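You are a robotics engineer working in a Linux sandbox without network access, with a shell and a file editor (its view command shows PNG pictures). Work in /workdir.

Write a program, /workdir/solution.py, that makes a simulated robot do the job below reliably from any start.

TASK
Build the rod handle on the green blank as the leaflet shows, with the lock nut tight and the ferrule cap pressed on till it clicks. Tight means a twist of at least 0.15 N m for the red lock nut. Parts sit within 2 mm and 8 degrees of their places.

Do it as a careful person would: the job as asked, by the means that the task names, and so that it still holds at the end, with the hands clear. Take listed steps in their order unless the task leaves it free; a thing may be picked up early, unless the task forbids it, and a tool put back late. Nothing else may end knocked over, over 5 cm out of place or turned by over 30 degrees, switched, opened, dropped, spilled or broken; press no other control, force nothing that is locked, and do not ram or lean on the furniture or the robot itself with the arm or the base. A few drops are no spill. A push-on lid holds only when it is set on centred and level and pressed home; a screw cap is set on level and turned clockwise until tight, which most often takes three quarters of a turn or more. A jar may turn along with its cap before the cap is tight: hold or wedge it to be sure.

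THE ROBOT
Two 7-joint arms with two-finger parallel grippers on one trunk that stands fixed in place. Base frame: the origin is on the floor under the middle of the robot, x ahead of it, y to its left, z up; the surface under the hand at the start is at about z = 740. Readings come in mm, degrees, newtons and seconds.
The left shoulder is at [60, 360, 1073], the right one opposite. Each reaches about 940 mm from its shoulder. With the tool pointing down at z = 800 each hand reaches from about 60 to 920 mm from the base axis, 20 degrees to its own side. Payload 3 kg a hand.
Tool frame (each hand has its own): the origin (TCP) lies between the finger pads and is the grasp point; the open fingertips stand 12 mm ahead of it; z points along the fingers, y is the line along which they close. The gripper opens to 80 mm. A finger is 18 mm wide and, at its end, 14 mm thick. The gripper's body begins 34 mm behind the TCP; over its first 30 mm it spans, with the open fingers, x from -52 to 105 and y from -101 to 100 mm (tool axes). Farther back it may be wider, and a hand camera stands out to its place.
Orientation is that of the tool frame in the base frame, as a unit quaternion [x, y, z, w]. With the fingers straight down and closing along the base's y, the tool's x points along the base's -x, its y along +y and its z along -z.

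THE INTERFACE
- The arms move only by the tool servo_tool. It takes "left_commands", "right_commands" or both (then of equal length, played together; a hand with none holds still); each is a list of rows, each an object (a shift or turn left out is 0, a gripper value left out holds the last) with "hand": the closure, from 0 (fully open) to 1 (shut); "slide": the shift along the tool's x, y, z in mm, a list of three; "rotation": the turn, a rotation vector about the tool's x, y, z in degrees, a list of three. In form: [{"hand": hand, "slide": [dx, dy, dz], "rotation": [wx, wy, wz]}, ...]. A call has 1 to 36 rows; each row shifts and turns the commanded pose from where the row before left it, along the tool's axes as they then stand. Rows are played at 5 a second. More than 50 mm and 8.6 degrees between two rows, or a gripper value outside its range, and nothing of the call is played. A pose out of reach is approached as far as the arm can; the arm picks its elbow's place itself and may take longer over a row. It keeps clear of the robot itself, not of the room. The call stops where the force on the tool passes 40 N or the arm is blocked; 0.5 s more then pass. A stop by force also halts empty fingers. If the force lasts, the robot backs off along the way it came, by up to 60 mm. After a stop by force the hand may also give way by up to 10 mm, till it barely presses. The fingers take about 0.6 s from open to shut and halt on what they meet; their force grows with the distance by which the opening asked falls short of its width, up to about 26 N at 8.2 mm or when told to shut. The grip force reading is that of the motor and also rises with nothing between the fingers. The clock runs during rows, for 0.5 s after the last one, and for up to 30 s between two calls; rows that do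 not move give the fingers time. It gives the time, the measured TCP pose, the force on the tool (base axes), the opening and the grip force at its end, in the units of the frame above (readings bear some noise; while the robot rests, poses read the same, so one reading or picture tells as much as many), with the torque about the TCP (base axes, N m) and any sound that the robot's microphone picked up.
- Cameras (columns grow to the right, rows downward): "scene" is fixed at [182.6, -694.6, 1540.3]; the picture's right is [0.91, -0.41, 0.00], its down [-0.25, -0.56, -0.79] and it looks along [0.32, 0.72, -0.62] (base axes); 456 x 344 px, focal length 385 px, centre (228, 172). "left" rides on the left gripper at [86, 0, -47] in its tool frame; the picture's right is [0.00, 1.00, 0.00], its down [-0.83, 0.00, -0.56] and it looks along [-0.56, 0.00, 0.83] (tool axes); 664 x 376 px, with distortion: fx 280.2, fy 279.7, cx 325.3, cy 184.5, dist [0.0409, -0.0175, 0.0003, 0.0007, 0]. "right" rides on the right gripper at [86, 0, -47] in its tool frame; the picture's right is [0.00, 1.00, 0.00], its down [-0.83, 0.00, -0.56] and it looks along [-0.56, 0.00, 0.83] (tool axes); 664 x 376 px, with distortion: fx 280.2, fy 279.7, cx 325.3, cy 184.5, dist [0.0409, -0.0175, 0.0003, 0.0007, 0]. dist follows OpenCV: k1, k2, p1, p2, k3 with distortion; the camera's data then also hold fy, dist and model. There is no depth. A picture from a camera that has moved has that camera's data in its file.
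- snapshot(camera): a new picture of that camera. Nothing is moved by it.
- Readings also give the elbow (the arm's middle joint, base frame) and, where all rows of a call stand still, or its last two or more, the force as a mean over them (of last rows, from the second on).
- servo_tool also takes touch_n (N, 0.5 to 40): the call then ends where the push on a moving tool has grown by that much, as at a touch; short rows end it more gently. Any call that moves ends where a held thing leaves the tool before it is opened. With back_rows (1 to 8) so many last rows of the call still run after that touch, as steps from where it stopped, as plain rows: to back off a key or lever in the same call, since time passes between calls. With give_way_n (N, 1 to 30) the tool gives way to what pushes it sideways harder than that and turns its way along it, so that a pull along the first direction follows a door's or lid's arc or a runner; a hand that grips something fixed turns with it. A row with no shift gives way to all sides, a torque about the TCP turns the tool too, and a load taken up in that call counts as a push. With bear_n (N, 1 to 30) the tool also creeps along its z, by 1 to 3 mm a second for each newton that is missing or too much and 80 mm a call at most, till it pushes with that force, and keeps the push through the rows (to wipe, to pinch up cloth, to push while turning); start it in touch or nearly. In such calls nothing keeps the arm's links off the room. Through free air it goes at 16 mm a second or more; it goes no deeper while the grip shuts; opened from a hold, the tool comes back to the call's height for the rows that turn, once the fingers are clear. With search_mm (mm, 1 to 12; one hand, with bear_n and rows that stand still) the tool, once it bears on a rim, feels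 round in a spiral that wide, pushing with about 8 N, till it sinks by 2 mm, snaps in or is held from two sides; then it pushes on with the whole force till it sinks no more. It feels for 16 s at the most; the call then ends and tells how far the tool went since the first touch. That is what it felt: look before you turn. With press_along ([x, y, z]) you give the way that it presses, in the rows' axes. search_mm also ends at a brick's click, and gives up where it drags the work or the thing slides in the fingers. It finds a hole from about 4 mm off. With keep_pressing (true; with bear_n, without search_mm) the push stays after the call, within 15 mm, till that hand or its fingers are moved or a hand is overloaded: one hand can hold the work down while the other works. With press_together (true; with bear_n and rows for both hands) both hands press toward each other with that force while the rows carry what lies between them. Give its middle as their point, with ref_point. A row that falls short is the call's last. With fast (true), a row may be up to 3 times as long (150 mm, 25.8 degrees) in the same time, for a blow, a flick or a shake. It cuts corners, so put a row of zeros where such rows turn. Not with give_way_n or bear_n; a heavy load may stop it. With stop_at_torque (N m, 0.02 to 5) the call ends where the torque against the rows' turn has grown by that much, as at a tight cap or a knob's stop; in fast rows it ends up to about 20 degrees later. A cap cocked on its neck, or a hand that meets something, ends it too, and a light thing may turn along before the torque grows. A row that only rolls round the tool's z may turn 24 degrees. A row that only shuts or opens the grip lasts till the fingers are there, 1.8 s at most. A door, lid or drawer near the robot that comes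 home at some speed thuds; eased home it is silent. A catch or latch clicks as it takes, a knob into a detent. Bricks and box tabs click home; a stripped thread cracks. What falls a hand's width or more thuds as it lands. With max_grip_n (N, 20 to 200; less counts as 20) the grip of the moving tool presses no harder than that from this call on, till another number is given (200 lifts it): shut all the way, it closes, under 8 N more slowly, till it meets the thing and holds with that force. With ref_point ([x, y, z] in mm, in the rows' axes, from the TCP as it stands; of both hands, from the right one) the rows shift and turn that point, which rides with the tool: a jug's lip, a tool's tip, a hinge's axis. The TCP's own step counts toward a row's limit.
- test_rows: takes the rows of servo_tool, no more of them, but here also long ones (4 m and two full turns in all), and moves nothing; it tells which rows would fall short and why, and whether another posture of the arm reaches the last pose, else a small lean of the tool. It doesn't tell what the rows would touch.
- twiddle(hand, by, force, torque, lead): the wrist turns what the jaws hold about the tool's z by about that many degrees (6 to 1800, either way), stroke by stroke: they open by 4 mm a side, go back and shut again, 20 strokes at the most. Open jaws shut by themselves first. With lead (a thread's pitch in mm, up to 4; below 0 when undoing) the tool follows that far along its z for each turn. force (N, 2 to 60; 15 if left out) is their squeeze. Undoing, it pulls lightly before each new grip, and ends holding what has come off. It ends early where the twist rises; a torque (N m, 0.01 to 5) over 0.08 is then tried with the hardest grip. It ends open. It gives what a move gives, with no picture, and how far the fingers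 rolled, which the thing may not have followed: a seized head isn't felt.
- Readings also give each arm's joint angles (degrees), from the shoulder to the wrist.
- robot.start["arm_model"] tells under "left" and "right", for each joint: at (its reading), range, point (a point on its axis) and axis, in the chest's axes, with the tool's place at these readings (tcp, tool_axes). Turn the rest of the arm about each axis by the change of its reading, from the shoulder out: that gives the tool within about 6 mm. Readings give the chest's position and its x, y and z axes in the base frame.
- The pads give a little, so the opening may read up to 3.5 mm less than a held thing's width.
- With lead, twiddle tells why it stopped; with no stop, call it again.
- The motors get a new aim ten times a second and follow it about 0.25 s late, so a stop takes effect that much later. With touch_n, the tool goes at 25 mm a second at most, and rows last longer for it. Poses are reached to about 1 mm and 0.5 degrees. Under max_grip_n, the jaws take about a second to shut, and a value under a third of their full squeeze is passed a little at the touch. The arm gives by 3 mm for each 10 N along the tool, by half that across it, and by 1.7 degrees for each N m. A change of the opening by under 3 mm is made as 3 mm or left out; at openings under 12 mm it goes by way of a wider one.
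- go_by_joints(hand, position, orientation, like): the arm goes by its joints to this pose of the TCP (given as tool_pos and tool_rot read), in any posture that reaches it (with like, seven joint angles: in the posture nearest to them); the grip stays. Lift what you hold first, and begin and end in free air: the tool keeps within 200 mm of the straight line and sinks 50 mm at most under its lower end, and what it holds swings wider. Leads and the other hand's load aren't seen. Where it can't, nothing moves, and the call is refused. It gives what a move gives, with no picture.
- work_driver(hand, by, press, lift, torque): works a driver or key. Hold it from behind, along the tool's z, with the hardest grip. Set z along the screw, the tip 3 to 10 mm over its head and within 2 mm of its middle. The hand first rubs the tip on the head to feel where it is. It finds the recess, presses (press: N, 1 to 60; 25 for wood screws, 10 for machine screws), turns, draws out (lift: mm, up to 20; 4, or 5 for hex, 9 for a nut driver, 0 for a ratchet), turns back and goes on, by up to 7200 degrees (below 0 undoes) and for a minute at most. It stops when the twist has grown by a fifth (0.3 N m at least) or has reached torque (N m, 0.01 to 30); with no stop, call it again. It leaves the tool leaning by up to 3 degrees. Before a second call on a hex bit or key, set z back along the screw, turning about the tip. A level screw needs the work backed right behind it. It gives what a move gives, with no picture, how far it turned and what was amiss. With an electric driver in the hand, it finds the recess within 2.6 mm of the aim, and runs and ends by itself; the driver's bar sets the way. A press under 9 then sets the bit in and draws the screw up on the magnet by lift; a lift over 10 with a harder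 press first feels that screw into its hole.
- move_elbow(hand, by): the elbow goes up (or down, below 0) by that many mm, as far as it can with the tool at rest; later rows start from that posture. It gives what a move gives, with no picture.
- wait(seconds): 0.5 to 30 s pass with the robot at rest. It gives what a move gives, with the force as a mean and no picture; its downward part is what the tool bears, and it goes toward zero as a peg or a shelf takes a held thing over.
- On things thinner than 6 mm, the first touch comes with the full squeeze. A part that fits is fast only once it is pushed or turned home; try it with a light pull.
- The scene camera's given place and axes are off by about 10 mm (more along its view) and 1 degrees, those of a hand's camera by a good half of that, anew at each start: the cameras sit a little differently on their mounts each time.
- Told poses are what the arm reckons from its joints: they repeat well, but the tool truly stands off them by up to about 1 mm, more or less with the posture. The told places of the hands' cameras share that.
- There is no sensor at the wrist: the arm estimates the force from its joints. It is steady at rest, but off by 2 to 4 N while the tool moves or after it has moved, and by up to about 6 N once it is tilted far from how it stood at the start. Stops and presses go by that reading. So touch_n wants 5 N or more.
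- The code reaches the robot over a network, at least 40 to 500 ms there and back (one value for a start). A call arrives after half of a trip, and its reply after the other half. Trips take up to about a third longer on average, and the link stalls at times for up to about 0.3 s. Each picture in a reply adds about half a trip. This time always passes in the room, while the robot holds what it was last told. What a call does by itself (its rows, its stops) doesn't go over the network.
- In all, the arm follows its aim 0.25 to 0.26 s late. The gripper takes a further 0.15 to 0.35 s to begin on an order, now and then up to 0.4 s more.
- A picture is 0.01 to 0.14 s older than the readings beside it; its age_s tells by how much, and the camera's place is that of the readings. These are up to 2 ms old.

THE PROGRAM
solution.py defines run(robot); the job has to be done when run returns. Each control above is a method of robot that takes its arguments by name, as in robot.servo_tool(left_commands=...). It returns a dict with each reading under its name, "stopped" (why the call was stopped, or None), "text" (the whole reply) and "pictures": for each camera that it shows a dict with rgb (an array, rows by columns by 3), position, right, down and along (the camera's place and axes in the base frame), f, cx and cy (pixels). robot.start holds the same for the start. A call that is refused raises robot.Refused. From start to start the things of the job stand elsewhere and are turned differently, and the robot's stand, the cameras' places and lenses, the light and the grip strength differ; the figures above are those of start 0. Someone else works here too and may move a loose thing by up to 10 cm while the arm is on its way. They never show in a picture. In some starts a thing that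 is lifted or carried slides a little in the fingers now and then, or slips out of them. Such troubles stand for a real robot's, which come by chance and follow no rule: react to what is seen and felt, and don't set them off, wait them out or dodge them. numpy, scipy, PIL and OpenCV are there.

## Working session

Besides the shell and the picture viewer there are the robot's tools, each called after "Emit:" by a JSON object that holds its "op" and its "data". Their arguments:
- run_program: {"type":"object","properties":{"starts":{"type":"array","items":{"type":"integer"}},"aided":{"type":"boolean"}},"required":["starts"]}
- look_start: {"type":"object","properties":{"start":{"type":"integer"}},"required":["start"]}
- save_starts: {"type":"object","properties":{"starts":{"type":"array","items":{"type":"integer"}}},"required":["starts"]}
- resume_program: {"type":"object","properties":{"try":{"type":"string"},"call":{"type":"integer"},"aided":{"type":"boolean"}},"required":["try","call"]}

Start 0 reads:
time_s: 0.0
left_tool_pos: [622.4, 201.6, 1212.2]
left_tool_rot: [0.0, 1.0, 0.0, 0.0]
left_ft_force: [0.0, 0.0, 0.0]
left_torque: [0.0, 0.0, 0.0]
left_width: 80.0
left_grasp_force: 0.1
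left_joint angles: [11.2, 4.2, 4.8, 92.6, -0.4, 83.3, 16.0]
left_elbow: [161.7, 333.0, 1382.2]
right_tool_pos: [545.4, -297.0, 1212.2]
right_tool_rot: [0.0, 1.0, 0.0, 0.0]
right_ft_force: [0.0, 0.0, 0.0]
right_torque: [0.0, 0.0, 0.0]
right_width: 80.0
right_grasp_force: 0.1
right_joint angles: [2.7, -13.0, 4.2, 112.2, 1.0, 80.8, 6.6]
right_elbow: [68.9, -354.0, 1398.8]
chest position: [0.0, 0.2, 1073.0]
chest axes: [[1.0, 0.0, 0.0], [0.0, 1.0, 0.0], [0.0, 0.0, 1.0]]
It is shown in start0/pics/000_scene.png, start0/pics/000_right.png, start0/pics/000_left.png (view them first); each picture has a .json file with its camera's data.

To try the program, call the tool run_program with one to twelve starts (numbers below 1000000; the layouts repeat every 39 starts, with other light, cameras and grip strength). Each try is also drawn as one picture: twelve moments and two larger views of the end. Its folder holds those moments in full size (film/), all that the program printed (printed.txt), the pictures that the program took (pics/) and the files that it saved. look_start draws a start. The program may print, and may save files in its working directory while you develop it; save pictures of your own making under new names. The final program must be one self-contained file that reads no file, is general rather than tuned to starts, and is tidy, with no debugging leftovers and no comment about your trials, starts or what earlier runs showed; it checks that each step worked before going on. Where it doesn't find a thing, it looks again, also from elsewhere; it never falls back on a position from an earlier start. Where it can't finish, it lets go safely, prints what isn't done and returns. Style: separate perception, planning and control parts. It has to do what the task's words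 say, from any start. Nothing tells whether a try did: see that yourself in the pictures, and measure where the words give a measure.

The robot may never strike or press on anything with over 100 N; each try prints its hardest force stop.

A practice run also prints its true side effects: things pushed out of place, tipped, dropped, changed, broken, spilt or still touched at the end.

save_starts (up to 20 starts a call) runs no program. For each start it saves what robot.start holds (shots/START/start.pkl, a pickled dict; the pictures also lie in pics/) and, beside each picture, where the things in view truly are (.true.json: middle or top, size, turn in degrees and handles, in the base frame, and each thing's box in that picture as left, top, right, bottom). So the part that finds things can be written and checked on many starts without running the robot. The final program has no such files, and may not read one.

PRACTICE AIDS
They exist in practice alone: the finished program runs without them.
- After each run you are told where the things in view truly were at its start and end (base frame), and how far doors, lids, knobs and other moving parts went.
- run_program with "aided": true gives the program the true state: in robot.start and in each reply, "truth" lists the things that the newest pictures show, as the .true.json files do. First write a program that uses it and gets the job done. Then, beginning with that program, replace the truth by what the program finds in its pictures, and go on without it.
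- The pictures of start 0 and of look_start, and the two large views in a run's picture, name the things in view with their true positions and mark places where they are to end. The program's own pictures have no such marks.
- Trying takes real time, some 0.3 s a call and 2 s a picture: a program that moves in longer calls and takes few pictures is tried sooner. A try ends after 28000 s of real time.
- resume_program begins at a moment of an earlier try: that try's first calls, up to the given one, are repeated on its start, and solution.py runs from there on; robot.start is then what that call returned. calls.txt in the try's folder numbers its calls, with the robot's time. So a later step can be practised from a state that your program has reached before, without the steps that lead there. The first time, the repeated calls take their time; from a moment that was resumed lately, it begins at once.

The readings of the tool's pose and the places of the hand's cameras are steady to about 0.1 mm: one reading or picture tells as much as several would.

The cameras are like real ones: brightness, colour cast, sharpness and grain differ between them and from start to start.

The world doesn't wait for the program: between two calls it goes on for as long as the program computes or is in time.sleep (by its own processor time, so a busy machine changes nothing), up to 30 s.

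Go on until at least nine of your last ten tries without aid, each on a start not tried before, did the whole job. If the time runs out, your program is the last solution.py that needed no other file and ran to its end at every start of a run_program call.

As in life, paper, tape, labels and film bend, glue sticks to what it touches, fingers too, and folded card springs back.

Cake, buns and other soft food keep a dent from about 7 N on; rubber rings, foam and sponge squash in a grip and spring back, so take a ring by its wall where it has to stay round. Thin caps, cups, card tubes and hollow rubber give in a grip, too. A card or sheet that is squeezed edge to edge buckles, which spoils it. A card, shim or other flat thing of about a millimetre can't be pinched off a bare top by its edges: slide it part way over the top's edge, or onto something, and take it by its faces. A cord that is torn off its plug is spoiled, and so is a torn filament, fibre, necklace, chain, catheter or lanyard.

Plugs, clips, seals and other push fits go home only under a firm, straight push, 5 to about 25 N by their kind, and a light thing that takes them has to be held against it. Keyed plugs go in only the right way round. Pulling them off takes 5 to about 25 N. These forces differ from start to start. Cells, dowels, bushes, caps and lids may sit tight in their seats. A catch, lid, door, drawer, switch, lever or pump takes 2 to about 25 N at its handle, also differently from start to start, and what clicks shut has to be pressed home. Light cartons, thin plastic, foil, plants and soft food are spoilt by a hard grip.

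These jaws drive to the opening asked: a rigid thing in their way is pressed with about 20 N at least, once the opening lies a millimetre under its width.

```bash
cd /workdir; ls -laR . | head -50; cat start0/pics/*.json; nproc; free -g
```

```text
.:
total 16
drwxr-xr-x  4 agent agent 4096 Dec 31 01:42 .
drwxr-xr-x 22 root  root  4096 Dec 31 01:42 ..
drwxr-xr-x  2 agent agent 4096 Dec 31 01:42 pics
drwxr-xr-x  3 agent agent 4096 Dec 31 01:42 start0

./pics:
total 8
drwxr-xr-x 2 agent agent 4096 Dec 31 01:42 .
drwxr-xr-x 4 agent agent 4096 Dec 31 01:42 ..

./start0:
total 12
drwxr-xr-x 3 agent agent 4096 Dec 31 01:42 .
drwxr-xr-x 4 agent agent 4096 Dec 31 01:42 ..
drwxr-xr-x 2 agent agent 4096 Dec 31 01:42 pics

./start0/pics:
total 956
drwxr-xr-x 2 agent agent   4096 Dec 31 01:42 .
drwxr-xr-x 3 agent agent   4096 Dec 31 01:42 ..
-rw-r--r-- 1 agent agent    269 Jan  1  1970 000_left.json
-rw-r--r-- 1 agent agent 302073 Jan  1  1970 000_left.png
-rw-r--r-- 1 agent agent    269 Jan  1  1970 000_right.json
-rw-r--r-- 1 agent agent 391824 Jan  1  1970 000_right.png
-rw-r--r-- 1 agent agent    196 Jan  1  1970 000_scene.json
-rw-r--r-- 1 agent agent 259047 Jan  1  1970 000_scene.png
{"position": [536.9, 200.6, 1259.7], "right": [-0.0, 1.0, 0.0009], "down": [0.8267, -0.0005, 0.5627], "along": [0.5627, 0.0008, -0.8267], "f": 280.2, "cx": 325.3, "cy": 184.5, "fy": 279.7, "dist": [0.0409, -0.0175, 0.0003, 0.0007, 0], "model": "radial", "age_s": 0.044}{"position": [459.6, -297.8, 1260.5], "right": [0.0, 1.0, 0.0009], "down": [0.8272, -0.0006, 0.5619], "along": [0.5619, 0.0008, -0.8272], "f": 280.2, "cx": 325.3, "cy": 184.5, "fy": 279.7, "dist": [0.0409, -0.0175, 0.0003, 0.0007, 0], "model": "radial", "age_s": 0.031}{"position": [182.6, -694.6, 1540.3], "right": [0.9133, -0.4073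, 0.0], "down": [-0.2516, -0.5642, -0.7864], "along": [0.3203, 0.7182, -0.6177], "f": 385.2, "cx": 228.0, "cy": 172.0, "age_s": 0.06}2
               total        used        free      shared  buff/cache   available
Mem:               3           0           3           0           0           3
Swap:              0           0           0
```

View /workdir/start0/pics/000_scene.png

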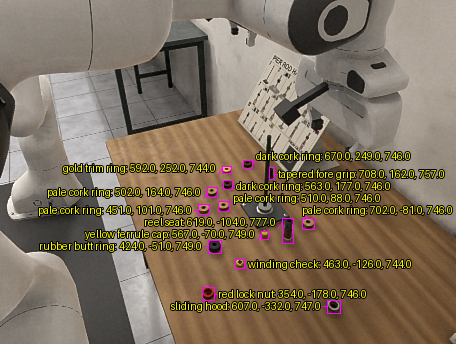

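View /workdir/start0/pics/000_right.png

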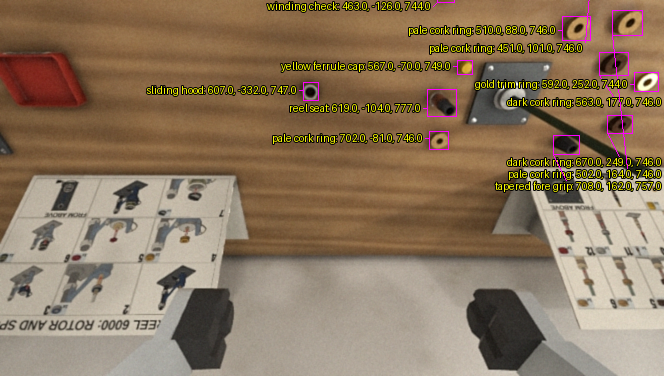

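View /workdir/start0/pics/000_left.png

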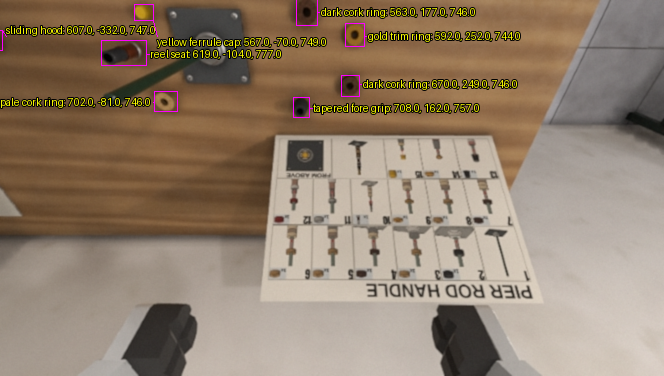

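Emit:
{"op": "save_starts", "data": {"starts": [0,1,2,3,4,5,6,7,8,9,10,11,12,13,14,15,16,17,18,19]}}

```text
shots/0: start.pkl, pics/000_scene.true.json, pics/000_right.true.json, pics/000_left.true.json
shots/1: start.pkl, pics/000_scene.true.json, pics/000_right.true.json, pics/000_left.true.json
shots/2: start.pkl, pics/000_scene.true.json, pics/000_right.true.json, pics/000_left.true.json
shots/3: start.pkl, pics/000_scene.true.json, pics/000_right.true.json, pics/000_left.true.json
shots/4: start.pkl, pics/000_scene.true.json, pics/000_right.true.json, pics/000_left.true.json
shots/5: start.pkl, pics/000_scene.true.json, pics/000_right.true.json, pics/000_left.true.json
shots/6: start.pkl, pics/000_scene.true.json, pics/000_right.true.json, pics/000_left.true.json
shots/7: start.pkl, pics/000_scene.true.json, pics/000_right.true.json, pics/000_left.true.json
shots/8: start.pkl, pics/000_scene.true.json, pics/000_right.true.json, pics/000_left.true.json
shots/9: start.pkl, pics/000_scene.true.json, pics/000_right.true.json, pics/000_left.true.json
shots/10: start.pkl, pics/000_scene.true.json, pics/000_right.true.json, pics/000_left.true.json
shots/11: start.pkl, pics/000_scene.true.json, pics/000_right.true.json, pics/000_left.true.json
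shots/12: start.pkl, pics/000_scene.true.json, pics/000_right.true.json, pics/000_left.true.json
shots/13: start.pkl, pics/000_scene.true.json, pics/000_right.true.json, pics/000_left.true.json
shots/14: start.pkl, pics/000_scene.true.json, pics/000_right.true.json, pics/000_left.true.json
shots/15: start.pkl, pics/000_scene.true.json, pics/000_right.true.json, pics/000_left.true.json
shots/16: start.pkl, pics/000_scene.true.json, pics/000_right.true.json, pics/000_left.true.json
shots/17: start.pkl, pics/000_scene.true.json, pics/000_right.true.json, pics/000_left.true.json
shots/18: start.pkl, pics/000_scene.true.json, pics/000_right.true.json, pics/000_left.true.json
shots/19: start.pkl, pics/000_scene.true.json, pics/000_right.true.json, pics/000_left.true.json
```

```bash
cd /workdir; ls -R shots | head -30; cat shots/0/pics/*.true.json | head -c 9000; python3 -c "
import cv2, scipy, numpy, sys; print(cv2.__version__, scipy.__version__, numpy.__version__, sys.version)"; pip list 2>/dev/null
```

```text
shots:
0
1
10
11
12
13
14
15
16
17
18
19
2
3
4
5
6
7
8
9

shots/0:
pics
start.pkl

shots/0/pics:
000_left.json
000_left.png
000_left.true.json
{"time_s": 0.0, "things": [{"name": "rubber butt ring", "centre": [424.0, -51.0, 749.0], "size": [34.0, 34.0, 18.0], "yaw": -91.0, "tilt": 0, "foot_top_z": [740.0, 758.0]}, {"name": "pale cork ring", "centre": [451.0, 101.0, 746.0], "size": [32.0, 32.0, 13.0], "yaw": 86.0, "tilt": 0, "foot_top_z": [740.0, 753.0]}, {"name": "dark cork ring", "centre": [563.0, 177.0, 746.0], "size": [32.0, 32.0, 13.0], "yaw": 121.0, "tilt": 0, "foot_top_z": [740.0, 753.0], "box": [296, -1, 317, 25]}, {"name": "pale cork ring", "centre": [702.0, -81.0, 746.0], "size": [32.0, 32.0, 13.0], "yaw": 82.0, "tilt": 0, "foot_top_z": [740.0, 753.0], "box":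 [154, 91, 177, 111]}, {"name": "pale cork ring", "centre": [510.0, 88.0, 746.0], "size": [32.0, 32.0, 13.0], "yaw": 62.0, "tilt": 0, "foot_top_z": [740.0, 753.0]}, {"name": "dark cork ring", "centre": [670.0, 249.0, 746.0], "size": [32.0, 32.0, 13.0], "yaw": 157.0, "tilt": 0, "foot_top_z": [740.0, 753.0], "box": [341, 75, 359, 96]}, {"name": "pale cork ring", "centre": [502.0, 164.0, 746.0], "size": [32.0, 32.0, 13.0], "yaw": 72.0, "tilt": 0, "foot_top_z": [740.0, 753.0]}, {"name": "gold trim ring", "centre": [592.0, 252.0, 744.0], "size": [30.0, 30.0, 8.0], "yaw": 75.0, "tilt": 0, "foot_top_z": [740.0, 748.0], "box": [345, 23, 364, 46]}, {"name": "reel seat", "centre": [619.0, -104.0, 777.0], "size": [27.0, 27.0, 74.0], "yaw": 100.0, "tilt": 0, "foot_top_z": [740.0, 814.0], "box": [101, 40, 146, 65]}, {"name": "sliding hood", "centre": [607.0, -332.0, 747.0], "size": [27.0, 27.0, 13.0], "yaw": 135.0, "tilt": 0, "foot_top_z": [740.0, 753.0], "box": [-16, 30, 2, 50]}, {"name": "tapered fore grip", "centre": [708.0, 162.0, 757.0], "size": [29.0, 29.0, 34.0], "yaw": -8.0, "tilt": 0, "foot_top_z": [740.0, 774.0], "box": [293, 97, 309, 117]}, {"name": "winding check", "centre": [463.0, -126.0, 744.0], "size": [22.0, 22.0, 9.0], "yaw": -70.0, "tilt": 0, "foot_top_z": [740.0, 749.0]}, {"name": "red lock nut", "centre": [354.0, -178.0, 746.0], "size": [28.0, 28.0, 13.0], "yaw": 3.0, "tilt": 0, "foot_top_z": [740.0, 753.0]}, {"name": "yellow ferrule cap", "centre": [567.0, -70.0, 749.0], "size": [19.0, 19.0, 18.0], "yaw": 73.0, "tilt": 0, "foot_top_z": [740.0, 758.0], "box": [134, 4, 153, 20]}]}{"time_s": 0.0, "things": [{"name": "rubber butt ring", "centre": [424.0, -51.0, 749.0], "size": [34.0, 34.0, 18.0], "yaw": -91.0, "tilt": 0, "foot_top_z": [740.0, 758.0]}, {"name": "pale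 cork ring", "centre": [451.0, 101.0, 746.0], "size": [32.0, 32.0, 13.0], "yaw": 86.0, "tilt": 0, "foot_top_z": [740.0, 753.0], "box": [589, -10, 613, -5]}, {"name": "dark cork ring", "centre": [563.0, 177.0, 746.0], "size": [32.0, 32.0, 13.0], "yaw": 121.0, "tilt": 0, "foot_top_z": [740.0, 753.0], "box": [599, 52, 628, 75]}, {"name": "pale cork ring", "centre": [702.0, -81.0, 746.0], "size": [32.0, 32.0, 13.0], "yaw": 82.0, "tilt": 0, "foot_top_z": [740.0, 753.0], "box": [429, 131, 448, 149]}, {"name": "pale cork ring", "centre": [510.0, 88.0, 746.0], "size": [32.0, 32.0, 13.0], "yaw": 62.0, "tilt": 0, "foot_top_z": [740.0, 753.0], "box": [562, 16, 590, 40]}, {"name": "dark cork ring", "centre": [670.0, 249.0, 746.0], "size": [32.0, 32.0, 13.0], "yaw": 157.0, "tilt": 0, "foot_top_z": [740.0, 753.0], "box": [607, 115, 632, 133]}, {"name": "pale cork ring", "centre": [502.0, 164.0, 746.0], "size": [32.0, 32.0, 13.0], "yaw": 72.0, "tilt": 0, "foot_top_z": [740.0, 753.0], "box": [612, 10, 642, 35]}, {"name": "gold trim ring", "centre": [592.0, 252.0, 744.0], "size": [30.0, 30.0, 8.0], "yaw": 75.0, "tilt": 0, "foot_top_z": [740.0, 748.0], "box": [634, 72, 658, 91]}, {"name": "reel seat", "centre": [619.0, -104.0, 777.0], "size": [27.0, 27.0, 74.0], "yaw": 100.0, "tilt": 0, "foot_top_z": [740.0, 814.0], "box": [427, 89, 456, 116]}, {"name": "sliding hood", "centre": [607.0, -332.0, 747.0], "size": [27.0, 27.0, 13.0], "yaw": 135.0, "tilt": 0, "foot_top_z": [740.0, 753.0], "box": [303, 82, 318, 100]}, {"name": "tapered fore grip", "centre": [708.0, 162.0, 757.0], "size": [29.0, 29.0, 34.0], "yaw": -8.0, "tilt": 0, "foot_top_z": [740.0, 774.0], "box": [553, 135, 579, 154]}, {"name": "winding check", "centre": [463.0, -126.0, 744.0], "size": [22.0, 22.0, 9.0], "yaw": -70.0, "tilt":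 0, "foot_top_z": [740.0, 749.0], "box": [437, -9, 454, 2]}, {"name": "red lock nut", "centre": [354.0, -178.0, 746.0], "size": [28.0, 28.0, 13.0], "yaw": 3.0, "tilt": 0, "foot_top_z": [740.0, 753.0]}, {"name": "yellow ferrule cap", "centre": [567.0, -70.0, 749.0], "size": [19.0, 19.0, 18.0], "yaw": 73.0, "tilt": 0, "foot_top_z": [740.0, 758.0], "box": [457, 60, 472, 74]}]}{"time_s": 0.0, "things": [{"name": "rubber butt ring", "centre": [424.0, -51.0, 749.0], "size": [34.0, 34.0, 18.0], "yaw": -91.0, "tilt": 0, "foot_top_z": [740.0, 758.0], "box": [208, 240, 221, 253]}, {"name": "pale cork ring", "centre": [451.0, 101.0, 746.0], "size": [32.0, 32.0, 13.0], "yaw": 86.0, "tilt": 0, "foot_top_z": [740.0, 753.0], "box": [198, 204, 209, 214]}, {"name": "dark cork ring", "centre": [563.0, 177.0, 746.0], "size": [32.0, 32.0, 13.0], "yaw": 121.0, "tilt": 0, "foot_top_z": [740.0, 753.0], "box": [223, 180, 232, 189]}, {"name": "pale cork ring", "centre": [702.0, -81.0, 746.0], "size": [32.0, 32.0, 13.0], "yaw": 82.0, "tilt": 0, "foot_top_z": [740.0, 753.0], "box": [302, 218, 314, 229]}, {"name": "pale cork ring", "centre": [510.0, 88.0, 746.0], "size": [32.0, 32.0, 13.0], "yaw": 62.0, "tilt": 0, "foot_top_z": [740.0, 753.0], "box": [218, 201, 229, 211]}, {"name": "dark cork ring", "centre": [670.0, 249.0, 746.0], "size": [32.0, 32.0, 13.0], "yaw": 157.0, "tilt": 0, "foot_top_z": [740.0, 753.0], "box": [243, 160, 252, 168]}, {"name": "pale cork ring", "centre": [502.0, 164.0, 746.0], "size": [32.0, 32.0, 13.0], "yaw": 72.0, "tilt": 0, "foot_top_z": [740.0, 753.0], "box": [207, 187, 217, 197]}, {"name": "gold trim ring", "centre": [592.0, 252.0, 744.0], "size": [30.0, 30.0, 8.0], "yaw": 75.0, "tilt": 0, "foot_top_z": [740.0, 748.0], "box": [222, 166, 231, 173]}, {"name": "reel seat",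 "centre": [619.0, -104.0, 777.0], "size": [27.0, 27.0, 74.0], "yaw": 100.0, "tilt": 0, "foot_top_z": [740.0, 814.0], "box": [282, 218, 293, 243]}, {"name": "sliding hood", "centre": [607.0, -332.0, 747.0], "size": [27.0, 27.0, 13.0], "yaw": 135.0, "tilt": 0, "foot_top_z": [740.0, 753.0], "box": [327, 300, 340, 313]}, {"name": "tapered fore grip", "centre": [708.0, 162.0, 757.0], "size": [29.0, 29.0, 34.0], "yaw": -8.0, "tilt": 0, "foot_top_z": [740.0, 774.0], "box": [269, 167, 274, 179]}, {"name": "winding check", "centre": [463.0, -126.0, 744.0], "size": [22.0, 22.0, 9.0], "yaw": -70.0, "tilt": 0, "foot_top_z": [740.0, 749.0], "box": [235, 259, 244, 268]}, {"name": "red lock nut", "centre": [354.0, -178.0, 746.0], "size": [28.0, 28.0, 13.0], "yaw": 3.0, "tilt": 0, "foot_top_z": [740.0, 753.0], "box": [202, 287, 214, 300]}, {"name": "yellow ferrule cap", "centre": [567.0, -70.0, 749.0], "size": [19.0, 19.0, 18.0], "yaw": 73.0, "tilt": 0, "foot_top_z": [740.0, 758.0], "box": [261, 231, 268, 239]}]}4.12.0 1.16.1 2.3.5 3.13.15 (main, Aug  5 2026, 12:25:43) [GCC 15.3.0]
```

Emit:
{"op": "save_starts", "data": {"starts": [20,21,22,23,24,25,26,27,28,29,30,31,32,33,34,35,36,37,38,39]}}

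```text
shots/20: start.pkl, pics/000_scene.true.json, pics/000_right.true.json, pics/000_left.true.json
shots/21: start.pkl, pics/000_scene.true.json, pics/000_right.true.json, pics/000_left.true.json
shots/22: start.pkl, pics/000_scene.true.json, pics/000_right.true.json, pics/000_left.true.json
shots/23: start.pkl, pics/000_scene.true.json, pics/000_right.true.json, pics/000_left.true.json
shots/24: start.pkl, pics/000_scene.true.json, pics/000_right.true.json, pics/000_left.true.json
shots/25: start.pkl, pics/000_scene.true.json, pics/000_right.true.json, pics/000_left.true.json
shots/26: start.pkl, pics/000_scene.true.json, pics/000_right.true.json, pics/000_left.true.json
shots/27: start.pkl, pics/000_scene.true.json, pics/000_right.true.json, pics/000_left.true.json
shots/28: start.pkl, pics/000_scene.true.json, pics/000_right.true.json, pics/000_left.true.json
shots/29: start.pkl, pics/000_scene.true.json, pics/000_right.true.json, pics/000_left.true.json
shots/30: start.pkl, pics/000_scene.true.json, pics/000_right.true.json, pics/000_left.true.json
shots/31: start.pkl, pics/000_scene.true.json, pics/000_right.true.json, pics/000_left.true.json
shots/32: start.pkl, pics/000_scene.true.json, pics/000_right.true.json, pics/000_left.true.json
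shots/33: start.pkl, pics/000_scene.true.json, pics/000_right.true.json, pics/000_left.true.json
shots/34: start.pkl, pics/000_scene.true.json, pics/000_right.true.json, pics/000_left.true.json
shots/35: start.pkl, pics/000_scene.true.json, pics/000_right.true.json, pics/000_left.true.json
shots/36: start.pkl, pics/000_scene.true.json, pics/000_right.true.json, pics/000_left.true.json
shots/37: start.pkl, pics/000_scene.true.json, pics/000_right.true.json, pics/000_left.true.json
shots/38: start.pkl, pics/000_scene.true.json, pics/000_right.true.json, pics/000_left.true.json
shots/39: start.pkl, pics/000_scene.true.json, pics/000_right.true.json, pics/000_left.true.json
```

```bash
cd /workdir; cat > /tmp/a.py <<'E'
import pickle, json, numpy as np
s=pickle.load(open('shots/0/start.pkl','rb'))
for k,v in s.items():
    if k=='pictures':
        for c,p in v.items(): print(c,{a:(b.shape if a=='rgb' else b) for a,b in p.items()})
    else: print(k,repr(v))
for i in range(20):
    t=json.load(open(f'shots/{i}/pics/000_scene.true.json'))
    print(i,len(t['things']),[k for k in t.keys()])
    for th in t['things']: print('    ',th['name'],th['centre'],th['size'],th['tilt'],th['foot_top_z'],{k:v for k,v in th.items() if k not in('name','centre','size','tilt','foot_top_z','yaw','box')})
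E
python3 /tmp/a.py | head -150
```

```text
stopped None
text 'time_s: 0.0\nleft_tool_pos: [622.4, 201.6, 1212.2]\nleft_tool_rot: [0.0, 1.0, 0.0, 0.0]\nleft_ft_force: [0.0, 0.0, 0.0]\nleft_torque: [0.0, 0.0, 0.0]\nleft_width: 80.0\nleft_grasp_force: 0.1\nleft_joint angles: [11.2, 4.2, 4.8, 92.6, -0.4, 83.3, 16.0]\nleft_elbow: [161.7, 333.0, 1382.2]\nright_tool_pos: [545.4, -297.0, 1212.2]\nright_tool_rot: [0.0, 1.0, 0.0, 0.0]\nright_ft_force: [0.0, 0.0, 0.0]\nright_torque: [0.0, 0.0, 0.0]\nright_width: 80.0\nright_grasp_force: 0.1\nright_joint angles: [2.7, -13.0, 4.2, 112.2, 1.0, 80.8, 6.6]\nright_elbow: [68.9, -354.0, 1398.8]\nchest position: [0.0, 0.2, 1073.0]\nchest axes: [[1.0, 0.0, 0.0], [0.0, 1.0, 0.0], [0.0, 0.0, 1.0]]'
time_s 0.0
left_tool_pos [622.4, 201.6, 1212.2]
left_tool_rot [0.0, 1.0, 0.0, 0.0]
left_ft_force [0.0, 0.0, 0.0]
left_torque [0.0, 0.0, 0.0]
left_width 80.0
left_grasp_force 0.1
left_joint angles [11.2, 4.2, 4.8, 92.6, -0.4, 83.3, 16.0]
left_elbow [161.7, 333.0, 1382.2]
right_tool_pos [545.4, -297.0, 1212.2]
right_tool_rot [0.0, 1.0, 0.0, 0.0]
right_ft_force [0.0, 0.0, 0.0]
right_torque [0.0, 0.0, 0.0]
right_width 80.0
right_grasp_force 0.1
right_joint angles [2.7, -13.0, 4.2, 112.2, 1.0, 80.8, 6.6]
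right_elbow [68.9, -354.0, 1398.8]
chest position [0.0, 0.2, 1073.0]
chest axes [[1.0, 0.0, 0.0], [0.0, 1.0, 0.0], [0.0, 0.0, 1.0]]
scene {'position': array([ 182.6, -694.6, 1540.3]), 'right': array([ 0.9133, -0.4073,  0.    ]), 'down': array([-0.2516, -0.5642, -0.7864]), 'along': array([ 0.3203,  0.7182, -0.6177]), 'f': 385.2, 'cx': 228.0, 'cy': 172.0, 'age_s': 0.06, 'rgb': (344, 456, 3)}
right {'position': array([ 459.6, -297.8, 1260.5]), 'right': array([0.e+00, 1.e+00, 9.e-04]), 'down': array([ 8.272e-01, -6.000e-04,  5.619e-01]), 'along': array([ 5.619e-01,  8.000e-04, -8.272e-01]), 'f': 280.2, 'cx': 325.3, 'cy': 184.5, 'fy': 279.7, 'dist': array([ 0.0409, -0.0175,  0.0003,  0.0007,  0.    ]), 'model': 'radial', 'age_s': 0.031, 'rgb': (376, 664, 3)}
left {'position': array([ 536.9,  200.6, 1259.7]), 'right': array([-0.e+00,  1.e+00,  9.e-04]), 'down': array([ 8.267e-01, -5.000e-04,  5.627e-01]), 'along': array([ 5.627e-01,  8.000e-04, -8.267e-01]), 'f': 280.2, 'cx': 325.3, 'cy': 184.5, 'fy': 279.7, 'dist': array([ 0.0409, -0.0175,  0.0003,  0.0007,  0.    ]), 'model': 'radial', 'age_s': 0.044, 'rgb': (376, 664, 3)}
arm_model {'left': {'at': [11.18, 4.18, 4.77, 92.57, -0.36, 83.27, 15.99], 'range': [[-164.0, 164.0], [-99.0, 99.0], [-164.0, 164.0], [6.0, 174.0], [-164.0, 164.0], [-33.0, 179.0], [-209.0, 119.0]], 'point': [[60.0, 360.0, 0.0], [60.0, 360.0, 0.0], [82.6, 355.5, 315.2], [161.7, 332.9, 309.2], [537.8, 225.7, 346.1], [537.8, 225.7, 346.1], [622.4, 201.5, 239.1]], 'axis': [[0.0, 0.0, -1.0], [0.1939, 0.981, 0.0], [-0.0715, 0.0141, -0.9973], [0.2747, 0.9615, -0.0061], [-0.9547, 0.2735, 0.1172], [0.2754, 0.9613, 0.0002], [-0.0001, -0.0002, 1.0]], 'slides': [False, False, False, False, False, False, False], 'tcp': [622.4, 201.5, 139.1], 'tool_axes': [[-1.0, 0.0,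 -0.0001], [0.0, 1.0, 0.0002], [0.0001, 0.0002, -1.0]]}, 'right': {'at': [2.69, -13.04, 4.18, 112.22, 0.98, 80.82, 6.6], 'range': [[-164.0, 164.0], [-99.0, 99.0], [-164.0, 164.0], [6.0, 174.0], [-164.0, 164.0], [-33.0, 179.0], [-209.0, 119.0]], 'point': [[60.0, -360.0, 0.0], [60.0, -360.0, 0.0], [-11.2, -363.3, 307.8], [68.5, -353.6, 326.4], [458.0, -307.1, 346.4], [458.0, -307.1, 346.4], [545.4, -297.0, 239.4]], 'axis': [[0.0, 0.0, 1.0], [-0.0469, 0.9989, 0.0], [-0.2255, -0.0106, 0.9742], [-0.1176, 0.9929, -0.0164], [0.9806, 0.1135, -0.1599], [-0.1149, 0.9934, 0.0005], [-0.0004, 0.0004, -1.0]], 'slides': [False, False, False, False, False, False, False], 'tcp': [545.4, -296.9, 139.4], 'tool_axes': [[-1.0, 0.0001, 0.0004], [0.0001, 1.0, 0.0004], [-0.0004, 0.0004, -1.0]]}}
0 14 ['time_s', 'things']
     rubber butt ring [424.0, -51.0, 749.0] [34.0, 34.0, 18.0] 0 [740.0, 758.0] {}
     pale cork ring [451.0, 101.0, 746.0] [32.0, 32.0, 13.0] 0 [740.0, 753.0] {}
     dark cork ring [563.0, 177.0, 746.0] [32.0, 32.0, 13.0] 0 [740.0, 753.0] {}
     pale cork ring [702.0, -81.0, 746.0] [32.0, 32.0, 13.0] 0 [740.0, 753.0] {}
     pale cork ring [510.0, 88.0, 746.0] [32.0, 32.0, 13.0] 0 [740.0, 753.0] {}
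     dark cork ring [670.0, 249.0, 746.0] [32.0, 32.0, 13.0] 0 [740.0, 753.0] {}
     pale cork ring [502.0, 164.0, 746.0] [32.0, 32.0, 13.0] 0 [740.0, 753.0] {}
     gold trim ring [592.0, 252.0, 744.0] [30.0, 30.0, 8.0] 0 [740.0, 748.0] {}
     reel seat [619.0, -104.0, 777.0] [27.0, 27.0, 74.0] 0 [740.0, 814.0] {}
     sliding hood [607.0, -332.0, 747.0] [27.0, 27.0, 13.0] 0 [740.0, 753.0] {}
     tapered fore grip [708.0, 162.0, 757.0] [29.0, 29.0, 34.0] 0 [740.0, 774.0] {}
     winding check [463.0, -126.0, 744.0] [22.0, 22.0, 9.0] 0 [740.0, 749.0] {}
     red lock nut [354.0, -178.0, 746.0] [28.0, 28.0, 13.0] 0 [740.0, 753.0] {}
     yellow ferrule cap [567.0, -70.0, 749.0] [19.0, 19.0, 18.0] 0 [740.0, 758.0] {}
1 14 ['time_s', 'things']
     rubber butt ring [636.0, 23.0, 749.0] [34.0, 34.0, 18.0] 0 [740.0, 758.0] {}
     pale cork ring [519.0, -95.0, 746.0] [32.0, 32.0, 13.0] 0 [740.0, 753.0] {}
     dark cork ring [524.0, 29.0, 746.0] [32.0, 32.0, 13.0] 0 [740.0, 753.0] {}
     pale cork ring [392.0, -11.0, 746.0] [32.0, 32.0, 13.0] 0 [740.0, 753.0] {}
     pale cork ring [688.0, -50.0, 746.0] [32.0, 32.0, 13.0] 0 [740.0, 753.0] {}
     dark cork ring [427.0, -142.0, 746.0] [32.0, 32.0, 13.0] 0 [740.0, 753.0] {}
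     pale cork ring [748.0, -166.0, 746.0] [32.0, 32.0, 13.0] 0 [740.0, 753.0] {}
     gold trim ring [538.0, -247.0, 744.0] [30.0, 30.0, 8.0] 0 [740.0, 748.0] {}
     reel seat [531.0, -356.0, 777.0] [27.0, 27.0, 74.0] 0 [740.0, 814.0] {}
     sliding hood [611.0, -60.0, 747.0] [27.0, 27.0, 13.0] 0 [740.0, 753.0] {}
     tapered fore grip [478.0, -442.0, 757.0] [29.0, 29.0, 34.0] 0 [740.0, 774.0] {}
     winding check [698.0, -241.0, 744.0] [22.0, 22.0, 9.0] 0 [740.0, 749.0] {}
     red lock nut [742.0, -83.0, 746.0] [28.0, 28.0, 13.0] 0 [740.0, 753.0] {}
     yellow ferrule cap [561.0, -440.0, 749.0] [19.0, 19.0, 18.0] 0 [740.0, 758.0] {}
2 14 ['time_s', 'things']
     rubber butt ring [726.0, -124.0, 749.0] [34.0, 34.0, 18.0] 0 [740.0, 758.0] {}
     pale cork ring [651.0, 68.0, 746.0] [32.0, 32.0, 13.0] 0 [740.0, 753.0] {}
     dark cork ring [748.0, 101.0, 746.0] [32.0, 32.0, 13.0] 0 [740.0, 753.0] {}
     pale cork ring [567.0, -65.0, 746.0] [32.0, 32.0, 13.0] 0 [740.0, 753.0] {}
     pale cork ring [768.0, 179.0, 746.0] [32.0, 32.0, 13.0] 0 [740.0, 753.0] {}
     dark cork ring [591.0, 77.0, 746.0] [32.0, 32.0, 13.0] 0 [740.0, 753.0] {}
     pale cork ring [569.0, 157.0, 746.0] [32.0, 32.0, 13.0] 0 [740.0, 753.0] {}
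     gold trim ring [793.0, -87.0, 744.0] [30.0, 30.0, 8.0] 0 [740.0, 748.0] {}
     reel seat [665.0, -166.0, 777.0] [27.0, 27.0, 74.0] 0 [740.0, 814.0] {}
     sliding hood [671.0, 136.0, 747.0] [27.0, 27.0, 13.0] 0 [740.0, 753.0] {}
     tapered fore grip [613.0, -146.0, 757.0] [29.0, 29.0, 34.0] 0 [740.0, 774.0] {}
     winding check [565.0, -163.0, 744.0] [22.0, 22.0, 9.0] 0 [740.0, 749.0] {}
     red lock nut [487.0, 26.0, 746.0] [28.0, 28.0, 13.0] 0 [740.0, 753.0] {}
     yellow ferrule cap [588.0, -378.0, 749.0] [19.0, 19.0, 18.0] 0 [740.0, 758.0] {}
3 14 ['time_s', 'things']
     rubber butt ring [722.0, 291.0, 749.0] [34.0, 34.0, 18.0] 0 [740.0, 758.0] {}
     pale cork ring [842.0, 166.0, 746.0] [32.0, 32.0, 13.0] 0 [740.0, 753.0] {}
     dark cork ring [733.0, 381.0, 746.0] [32.0, 32.0, 13.0] 0 [740.0, 753.0] {}
     pale cork ring [752.0, -32.0, 746.0] [32.0, 32.0, 13.0] 0 [740.0, 753.0] {}
     pale cork ring [767.0, 494.0, 746.0] [32.0, 32.0, 13.0] 0 [740.0, 753.0] {}
     dark cork ring [647.0, 391.0, 746.0] [32.0, 32.0, 13.0] 0 [740.0, 753.0] {}
     pale cork ring [658.0, 235.0, 746.0] [32.0, 32.0, 13.0] 0 [740.0, 753.0] {}
     gold trim ring [514.0, 302.0, 744.0] [30.0, 30.0, 8.0] 0 [740.0, 748.0] {}
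     reel seat [664.0, 27.0, 777.0] [27.0, 27.0, 74.0] 0 [740.0, 814.0] {}
     sliding hood [718.0, 238.0, 747.0] [27.0, 27.0, 13.0] 0 [740.0, 753.0] {}
     tapered fore grip [497.0, 98.0, 757.0] [29.0, 29.0, 34.0] 0 [740.0, 774.0] {}
     winding check [564.0, 73.0, 744.0] [22.0, 22.0, 9.0] 0 [740.0, 749.0] {}
     red lock nut [602.0, -168.0, 746.0] [28.0, 28.0, 13.0] 0 [740.0, 753.0] {}
     yellow ferrule cap [695.0, -154.0, 749.0] [19.0, 19.0, 18.0] 0 [740.0, 758.0] {}
4 14 ['time_s', 'things']
     rubber butt ring [820.0, -48.0, 749.0] [34.0, 34.0, 18.0] 0 [740.0, 758.0] {}
     pale cork ring [550.0, -188.0, 746.0] [32.0, 32.0, 13.0] 0 [740.0, 753.0] {}
     dark cork ring [624.0, 244.0, 746.0] [32.0, 32.0, 13.0] 0 [740.0, 753.0] {}
     pale cork ring [615.0, -18.0, 746.0] [32.0, 32.0, 13.0] 0 [740.0, 753.0] {}
     pale cork ring [789.0, 203.0, 746.0] [32.0, 32.0, 13.0] 0 [740.0, 753.0] {}
     dark cork ring [646.0, 79.0, 746.0] [32.0, 32.0, 13.0] 0 [740.0, 753.0] {}
     pale cork ring [582.0, 48.0, 746.0] [32.0, 32.0, 13.0] 0 [740.0, 753.0] {}
     gold trim ring [744.0, 69.0, 744.0] [30.0, 30.0, 8.0] 0 [740.0, 748.0] {}
     reel seat [752.0, -482.0, 777.0] [27.0, 27.0, 74.0] 0 [740.0, 814.0] {}
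     sliding hood [758.0, -196.0, 747.0] [27.0, 27.0, 13.0] 0 [740.0, 753.0] {}
     tapered fore grip [840.0, -378.0, 757.0] [29.0, 29.0, 34.0] 0 [740.0, 774.0] {}
     winding check [780.0, -298.0, 744.0] [22.0, 22.0, 9.0] 0 [740.0, 749.0] {}
     red lock nut [549.0, -128.0, 746.0] [28.0, 28.0, 13.0] 0 [740.0, 753.0] {}
     yellow ferrule cap [590.0, -362.0, 749.0] [19.0, 19.0, 18.0] 0 [740.0, 758.0] {}
5 14 ['time_s', 'things']
     rubber butt ring [785.0, 94.0, 749.0] [34.0, 34.0, 18.0] 0 [740.0, 758.0] {}
     pale cork ring [551.0, 448.0, 746.0] [32.0, 32.0, 13.0] 0 [740.0, 753.0] {}
     dark cork ring [794.0, 290.0, 746.0] [32.0, 32.0, 13.0] 0 [740.0, 753.0] {}
     pale cork ring [828.0, 20.0, 746.0] [32.0, 32.0, 13.0] 0 [740.0, 753.0] {}
     pale cork ring [541.0, 6.0, 746.0] [32.0, 32.0, 13.0] 0 [740.0, 753.0] {}
     dark cork ring [747.0, 182.0, 746.0] [32.0, 32.0, 13.0] 0 [740.0, 753.0] {}
     pale cork ring [480.0, 192.0, 746.0] [32.0, 32.0, 13.0] 0 [740.0, 753.0] {}
     gold trim ring [647.0, 278.0, 744.0] [30.0, 30.0, 8.0] 0 [740.0, 748.0] {}
     reel seat [723.0, -107.0, 777.0] [27.0, 27.0, 74.0] 0 [740.0, 814.0] {}
     sliding hood [750.0, 22.0, 747.0] [27.0, 27.0, 13.0] 0 [740.0, 753.0] {}
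     tapered fore grip [565.0, -128.0, 757.0] [29.0, 29.0, 34.0] 0 [740.0, 774.0] {}
     winding check [652.0, -57.0, 744.0] [22.0, 22.0, 9.0] 0 [740.0, 749.0] {}
     red lock nut [531.0, -57.0, 746.0] [28.0, 28.0, 13.0] 0 [740.0, 753.0] {}
     yellow ferrule cap [768.0, -136.0, 749.0] [19.0, 19.0, 18.0] 0 [740.0, 758.0] {}
6 14 ['time_s', 'things']
     rubber butt ring [564.0, 207.0, 749.0] [34.0, 34.0, 18.0] 0 [740.0, 758.0] {}
     pale cork ring [639.0, -208.0, 746.0] [32.0, 32.0, 13.0] 0 [740.0, 753.0] {}
     dark cork ring [525.0, -3.0, 746.0] [32.0, 32.0, 13.0] 0 [740.0, 753.0] {}
     pale cork ring [668.0, 124.0, 746.0] [32.0, 32.0, 13.0] 0 [740.0, 753.0] {}
     pale cork ring [678.0, 360.0, 746.0] [32.0, 32.0, 13.0] 0 [740.0, 753.0] {}
     dark cork ring [733.0, 242.0, 746.0] [32.0, 32.0, 13.0] 0 [740.0, 753.0] {}
     pale cork ring [657.0, 182.0, 746.0] [32.0, 32.0, 13.0] 0 [740.0, 753.0] {}
     gold trim ring [458.0, -38.0, 744.0] [30.0, 30.0, 8.0] 0 [740.0, 748.0] {}
     reel seat [506.0, -348.0, 777.0] [27.0, 27.0, 74.0] 0 [740.0, 814.0] {}
     sliding hood [558.0, -156.0, 747.0] [27.0, 27.0, 13.0] 0 [740.0, 753.0] {}
     tapered fore grip [740.0, 164.0, 757.0] [29.0, 29.0, 34.0] 0 [740.0, 774.0] {}
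     winding check [792.0, -40.0, 744.0] [22.0, 22.0, 9.0] 0 [740.0, 749.0] {}
     red lock nut [580.0, 70.0, 746.0] [28.0, 28.0, 13.0] 0 [740.0, 753.0] {}
     yellow ferrule cap [748.0, -133.0, 749.0] [19.0, 19.0, 18.0] 0 [740.0, 758.0] {}
7 14 ['time_s', 'things']
     rubber butt ring [578.0, 8.0, 749.0] [34.0, 34.0, 18.0] 0 [740.0, 758.0] {}
     pale cork ring [695.0, 60.0, 746.0] [32.0, 32.0, 13.0] 0 [740.0, 753.0] {}
     dark cork ring [524.0, 109.0, 746.0] [32.0, 32.0, 13.0] 0 [740.0, 753.0] {}
     pale cork ring [749.0, 176.0, 746.0] [32.0, 32.0, 13.0] 0 [740.0, 753.0] {}
     pale cork ring [810.0, 100.0, 746.0] [32.0, 32.0, 13.0] 0 [740.0, 753.0] {}
     dark cork ring [846.0, -46.0, 746.0] [32.0, 32.0, 13.0] 0 [740.0, 753.0] {}
     pale cork ring [595.0, -105.0, 746.0] [32.0, 32.0, 13.0] 0 [740.0, 753.0] {}
     gold trim ring [755.0, 68.0, 744.0] [30.0, 30.0, 8.0] 0 [740.0, 748.0] {}
     reel seat [647.0, -196.0, 777.0] [27.0, 27.0, 74.0] 0 [740.0, 814.0] {}
     sliding hood [838.0, -222.0, 747.0] [27.0, 27.0, 13.0] 0 [740.0, 753.0] {}
     tapered fore grip [731.0, -471.0, 757.0] [29.0, 29.0, 34.0] 0 [740.0, 774.0] {}
     winding check [709.0, -236.0, 744.0] [22.0, 22.0, 9.0] 0 [740.0, 749.0] {}
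     red lock nut [585.0, -197.0, 746.0] [28.0, 28.0, 13.0] 0 [740.0, 753.0] {}
     yellow ferrule cap [849.0, -143.0, 749.0] [19.0, 19.0, 18.0] 0 [740.0, 758.0] {}
8 14 ['time_s', 'things']
     rubber butt ring [553.0, -37.0, 749.0] [34.0, 34.0, 18.0] 0 [740.0, 758.0] {}
     pale cork ring [663.0, -40.0, 746.0] [32.0, 32.0, 13.0] 0 [740.0, 753.0] {}
     dark cork ring [803.0, 65.0, 746.0] [32.0, 32.0, 13.0] 0 [740.0, 753.0] {}
     pale cork ring [642.0, 220.0, 746.0] [32.0, 32.0, 13.0] 0 [740.0, 753.0] {}Traceback (most recent call last):
  File "/tmp/a.py", line 10, in <module>
    for th in t['things']: print('    ',th['name'],th['centre'],th['size'],th['tilt'],th['foot_top_z'],{k:v for k,v in th.items() if k not in('name','centre','size','tilt','foot_top_z','yaw','box')})
                           ~~~~~^^^^^^^^^^^^^^^^^^^^^^^^^^^^^^^^^^^^^^^^^^^^^^^^^^^^^^^^^^^^^^^^^^^^^^^^^^^^^^^^^^^^^^^^^^^^^^^^^^^^^^^^^^^^^^^^^^^^^^^^^^^^^^^^^^^^^^^^^^^^^^^^^^^^^^^^^^^^^^^^^^^^^^^
BrokenPipeError: [Errno 32] Broken pipe
```

```bash
cd /workdir; cat > /tmp/a.py <<'E'
import pickle, json, numpy as np, cv2
from collections import Counter
ims=[]
for i in range(40):
    t=json.load(open(f'shots/{i}/pics/000_scene.true.json'))
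    s=pickle.load(open(f'shots/{i}/start.pkl','rb'))
    P=np.array([th['centre'] for th in t['things']])
    d=np.linalg.norm(P[:,None,:2]-P[None,:,:2],axis=2)+np.eye(len(P))*1e3
    print(i,len(P),P.min(0),P.max(0),round(d.min()),s['left_tool_pos'],s['right_tool_pos'],s['chest position'],s['pictures']['scene']['position'], set(th['foot_top_z'][0] for th in t['things']))
    ims.append(s['pictures']['scene']['rgb'])
print(Counter((th['name'],tuple(th['size']),th['tilt']) for i in range(40) for th in json.load(open(f'shots/{i}/pics/000_scene.true.json'))['things']))
for k in range(4):
    g=ims[k*12:k*12+12]
    while len(g)<12: g.append(np.zeros_like(ims[0]))
    cv2.imwrite(f'/tmp/scenes{k}.png',np.vstack([np.hstack(g[r*4:r*4+4]) for r in range(3)])[:,:,::-1])
E
python3 /tmp/a.py
```

```text
0 14 [ 354. -332.  744.] [708. 252. 777.] 60 [622.4, 201.6, 1212.2] [545.4, -297.0, 1212.2] [0.0, 0.2, 1073.0] [ 182.6 -694.6 1540.3] {740.0}
1 14 [ 392. -442.  744.] [748.  29. 777.] 63 [574.0, 222.0, 1171.0] [519.9, -237.5, 1124.7] [-0.1, -0.1, 1073.1] [ 314.2 -700.2 1627.4] {740.0}
2 14 [ 487. -378.  744.] [793. 179. 777.] 51 [508.7, 253.1, 1156.5] [491.7, -187.2, 1113.7] [-0.1, 0.0, 1073.0] [ 244.5  705.9 1550.6] {740.0}
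3 14 [ 497. -168.  744.] [842. 494. 777.] 53 [505.9, 298.6, 1199.0] [547.6, -178.8, 1198.1] [0.1, -0.1, 1072.9] [ 215.3  643.5 1606.1] {740.0}
4 14 [ 549. -482.  744.] [840. 244. 777.] 60 [499.6, 120.1, 1153.8] [627.2, -296.9, 1143.6] [0.0, -0.2, 1073.0] [ 288.  -810.7 1446.4] {740.0}
5 14 [ 480. -136.  744.] [828. 448. 777.] 54 [471.4, 238.1, 1138.6] [648.6, -226.7, 1150.2] [0.0, -0.0, 1073.0] [ 362.9 1203.  1660.1] {740.0}
6 14 [ 458. -348.  744.] [792. 360. 777.] 59 [508.8, 345.4, 1112.8] [517.9, -156.0, 1199.0] [0.0, 0.1, 1073.2] [ 246.6 -770.5 1872.1] {740.0}
7 14 [ 524. -471.  744.] [849. 176. 777.] 61 [664.2, 159.3, 1153.6] [496.0, -299.9, 1201.0] [-0.2, -0.1, 1073.1] [ 295.2  979.4 1750.1] {740.0}
8 14 [ 469. -275.  744.] [804. 362. 777.] 59 [480.7, 245.2, 1183.6] [639.2, -278.5, 1193.1] [-0.1, -0.0, 1072.8] [  92.9  685.4 1550. ] {740.0}
9 14 [ 543. -156.  744.] [819. 423. 777.] 59 [532.6, 296.8, 1122.8] [496.2, -161.9, 1191.7] [-0.0, -0.0, 1072.9] [ 185.2  740.1 1474. ] {740.0}
10 14 [ 470. -407.  744.] [843. 323. 777.] 42 [649.7, 257.3, 1205.8] [594.1, -251.8, 1132.2] [0.0, -0.1, 1073.1] [ 140.9  648.  1568.3] {740.0}
11 14 [ 390. -559.  744.] [858. 102. 777.] 52 [554.5, -15.2, 1191.5] [410.0, -415.6, 1184.4] [0.0, -0.1, 1073.0] [ 285.7 -986.3 1510.2] {740.0}
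12 14 [ 495. -219.  744.] [821. 384. 777.] 59 [562.7, 219.8, 1213.4] [492.3, -216.8, 1121.7] [0.0, 0.1, 1073.1] [ 304.2  578.6 1657.4] {740.0}
13 14 [ 465. -272.  744.] [789. 254. 777.] 51 [495.2, 236.4, 1172.0] [570.2, -210.2, 1158.4] [-0.2, 0.1, 1073.1] [ 274.9  854.7 1896.4] {740.0}
14 15 [ 484. -363.  744.] [914. 375. 873.] 55 [643.3, 182.4, 1111.7] [637.8, -281.7, 1166.3] [0.1, -0.1, 1073.2] [ 370.   808.6 1625.8] {740.0}
15 14 [ 402. -145.  744.] [782. 334. 777.] 71 [475.5, 277.0, 1215.0] [514.5, -128.7, 1203.6] [0.0, -0.1, 1073.1] [ 160.9  657.8 1640.3] {740.0}
16 14 [ 376. -552.  744.] [742. 106. 777.] 65 [564.3, 18.8, 1131.4] [392.3, -394.7, 1188.6] [0.0, -0.1, 1073.0] [ 244.8  555.3 1487.4] {740.0}
17 14 [ 465. -160.  744.] [855. 401. 777.] 58 [471.4, 283.2, 1160.7] [550.0, -133.5, 1136.3] [0.0, -0.1, 1073.2] [ 437.7  895.1 1601.4] {740.0}
18 14 [ 401. -265.  744.] [791. 283. 777.] 57 [608.6, 272.8, 1191.3] [511.2, -192.8, 1115.7] [-0.0, -0.3, 1072.9] [  96.9 1042.1 1653.2] {740.0}
19 15 [ 366. -178.  744.] [876. 432. 873.] 62 [560.4, 285.4, 1132.6] [639.7, -235.8, 1159.3] [0.1, -0.0, 1073.0] [  18.7 -952.1 1597.8] {740.0}
20 14 [ 427. -242.  744.] [807. 415. 777.] 78 [465.3, 255.8, 1195.9] [612.5, -257.3, 1121.8] [-0.0, -0.1, 1073.1] [  40.6  798.1 1501.9] {740.0}
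21 14 [ 460. -366.  744.] [910. 239. 873.] 57 [652.2, 233.0, 1163.4] [547.9, -185.8, 1202.9] [-0.1, -0.1, 1073.2] [ 350.7  585.5 1703.1] {740.0}
22 15 [ 404. -329.  744.] [907. 224. 873.] 61 [629.7, 116.6, 1162.5] [484.8, -332.6, 1123.6] [-0.2, -0.0, 1073.1] [ 392.5  643.  1513.2] {740.0}
23 14 [ 463. -221.  744.] [720. 444. 777.] 60 [499.5, 452.0, 1146.2] [580.3, -35.7, 1214.7] [0.0, 0.1, 1072.8] [ -53.9  695.4 1291.6] {740.0}
24 14 [ 420. -225.  744.] [797. 285. 777.] 72 [515.3, 234.7, 1194.9] [537.5, -269.0, 1162.0] [-0.0, 0.4, 1072.9] [ 308.   670.6 1630.1] {740.0}
25 14 [ 482. -348.  744.] [778. 179. 777.] 65 [620.0, 232.9, 1194.7] [504.7, -187.0, 1116.3] [-0.1, 0.0, 1073.2] [ 133.2 -684.4 1435.3] {740.0}
26 14 [ 374. -182.  744.] [788. 310. 777.] 72 [639.0, 269.5, 1207.3] [467.5, -216.1, 1109.9] [0.0, -0.1, 1073.1] [ 335.8  831.7 1545.5] {740.0}
27 15 [ 351. -369.  744.] [871. 220. 873.] 59 [629.6, 219.8, 1183.8] [494.5, -309.6, 1209.9] [-0.2, -0.1, 1073.0] [ 225.2 -109.7 1823. ] {740.0}
28 14 [ 417. -393.  744.] [796. 282. 777.] 54 [592.1, 127.9, 1194.7] [491.8, -292.7, 1132.3] [0.1, -0.0, 1073.0] [ 217.3  541.1 1602.9] {740.0}
29 14 [ 443. -338.  744.] [781. 250. 777.] 55 [511.2, 173.9, 1158.3] [518.5, -211.5, 1177.7] [0.0, -0.1, 1073.0] [ 244.4  689.8 1417.4] {740.0}
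30 14 [ 436. -394.  744.] [763. 108. 777.] 68 [570.6, 83.2, 1202.5] [529.1, -356.0, 1132.7] [-0.1, 0.1, 1073.0] [ 276.7  486.3 1639.3] {740.0}
31 14 [ 528. -415.  744.] [831. 267. 777.] 56 [495.6, 174.3, 1119.9] [469.3, -280.7, 1211.5] [-0.0, 0.1, 1073.0] [ 486.2  617.4 1705.9] {740.0}
32 14 [ 520. -251.  744.] [870. 324. 777.] 51 [514.9, 247.0, 1173.1] [652.5, -188.5, 1190.4] [0.1, -0.1, 1073.0] [ 426.7 1032.1 1746.2] {740.0}
33 14 [ 493. -379.  744.] [855. 251. 777.] 70 [515.3, 189.7, 1111.6] [517.5, -182.3, 1124.9] [0.1, 0.1, 1073.1] [ 302.4 -973.5 1774. ] {740.0}
34 14 [ 427. -254.  744.] [821. 434. 777.] 63 [554.4, 322.2, 1174.4] [540.4, -85.9, 1212.2] [-0.0, -0.0, 1072.8] [ 101.5  873.6 1472.6] {740.0}
35 15 [ 340. -359.  744.] [884. 267. 873.] 63 [674.3, 160.5, 1183.3] [517.0, -376.2, 1208.5] [-0.0, 0.2, 1072.8] [ 403.3  583.4 1599.9] {740.0}
36 15 [ 452. -472.  744.] [936. 241. 873.] 64 [627.0, 13.9, 1137.0] [457.1, -395.0, 1199.4] [-0.0, 0.1, 1073.0] [ -65.2 -690.4 1496.6] {740.0}
37 15 [ 493. -303.  744.] [878. 326. 873.] 56 [639.4, 187.1, 1185.8] [568.4, -322.2, 1108.0] [0.0, 0.1, 1072.8] [ 132.5  648.5 1480.7] {740.0}
38 14 [ 611. -306.  744.] [920. 403. 777.] 61 [444.5, 298.7, 1185.6] [633.8, -105.2, 1147.8] [-0.0, -0.0, 1073.1] [ 147.9 1065.4 1639. ] {740.0}
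39 14 [ 354. -331.  744.] [708. 252. 777.] 60 [517.9, 134.8, 1108.9] [518.8, -342.3, 1177.1] [-0.1, -0.1, 1072.9] [ 288.1  740.  1663. ] {740.0}
Counter({('pale cork ring', (32.0, 32.0, 13.0), 0): 160, ('dark cork ring', (32.0, 32.0, 13.0), 0): 80, ('rubber butt ring', (34.0, 34.0, 18.0), 0): 40, ('gold trim ring', (30.0, 30.0, 8.0), 0): 40, ('reel seat', (27.0, 27.0, 74.0), 0): 40, ('sliding hood', (27.0, 27.0, 13.0), 0): 40, ('winding check', (22.0, 22.0, 9.0), 0): 40, ('red lock nut', (28.0, 28.0, 13.0), 0): 40, ('yellow ferrule cap', (19.0, 19.0, 18.0), 0): 40, ('tapered fore grip', (29.0, 29.0, 34.0), 0): 39, ('leaflet', (420.0, 193.0, 265.0), 0): 8})
```

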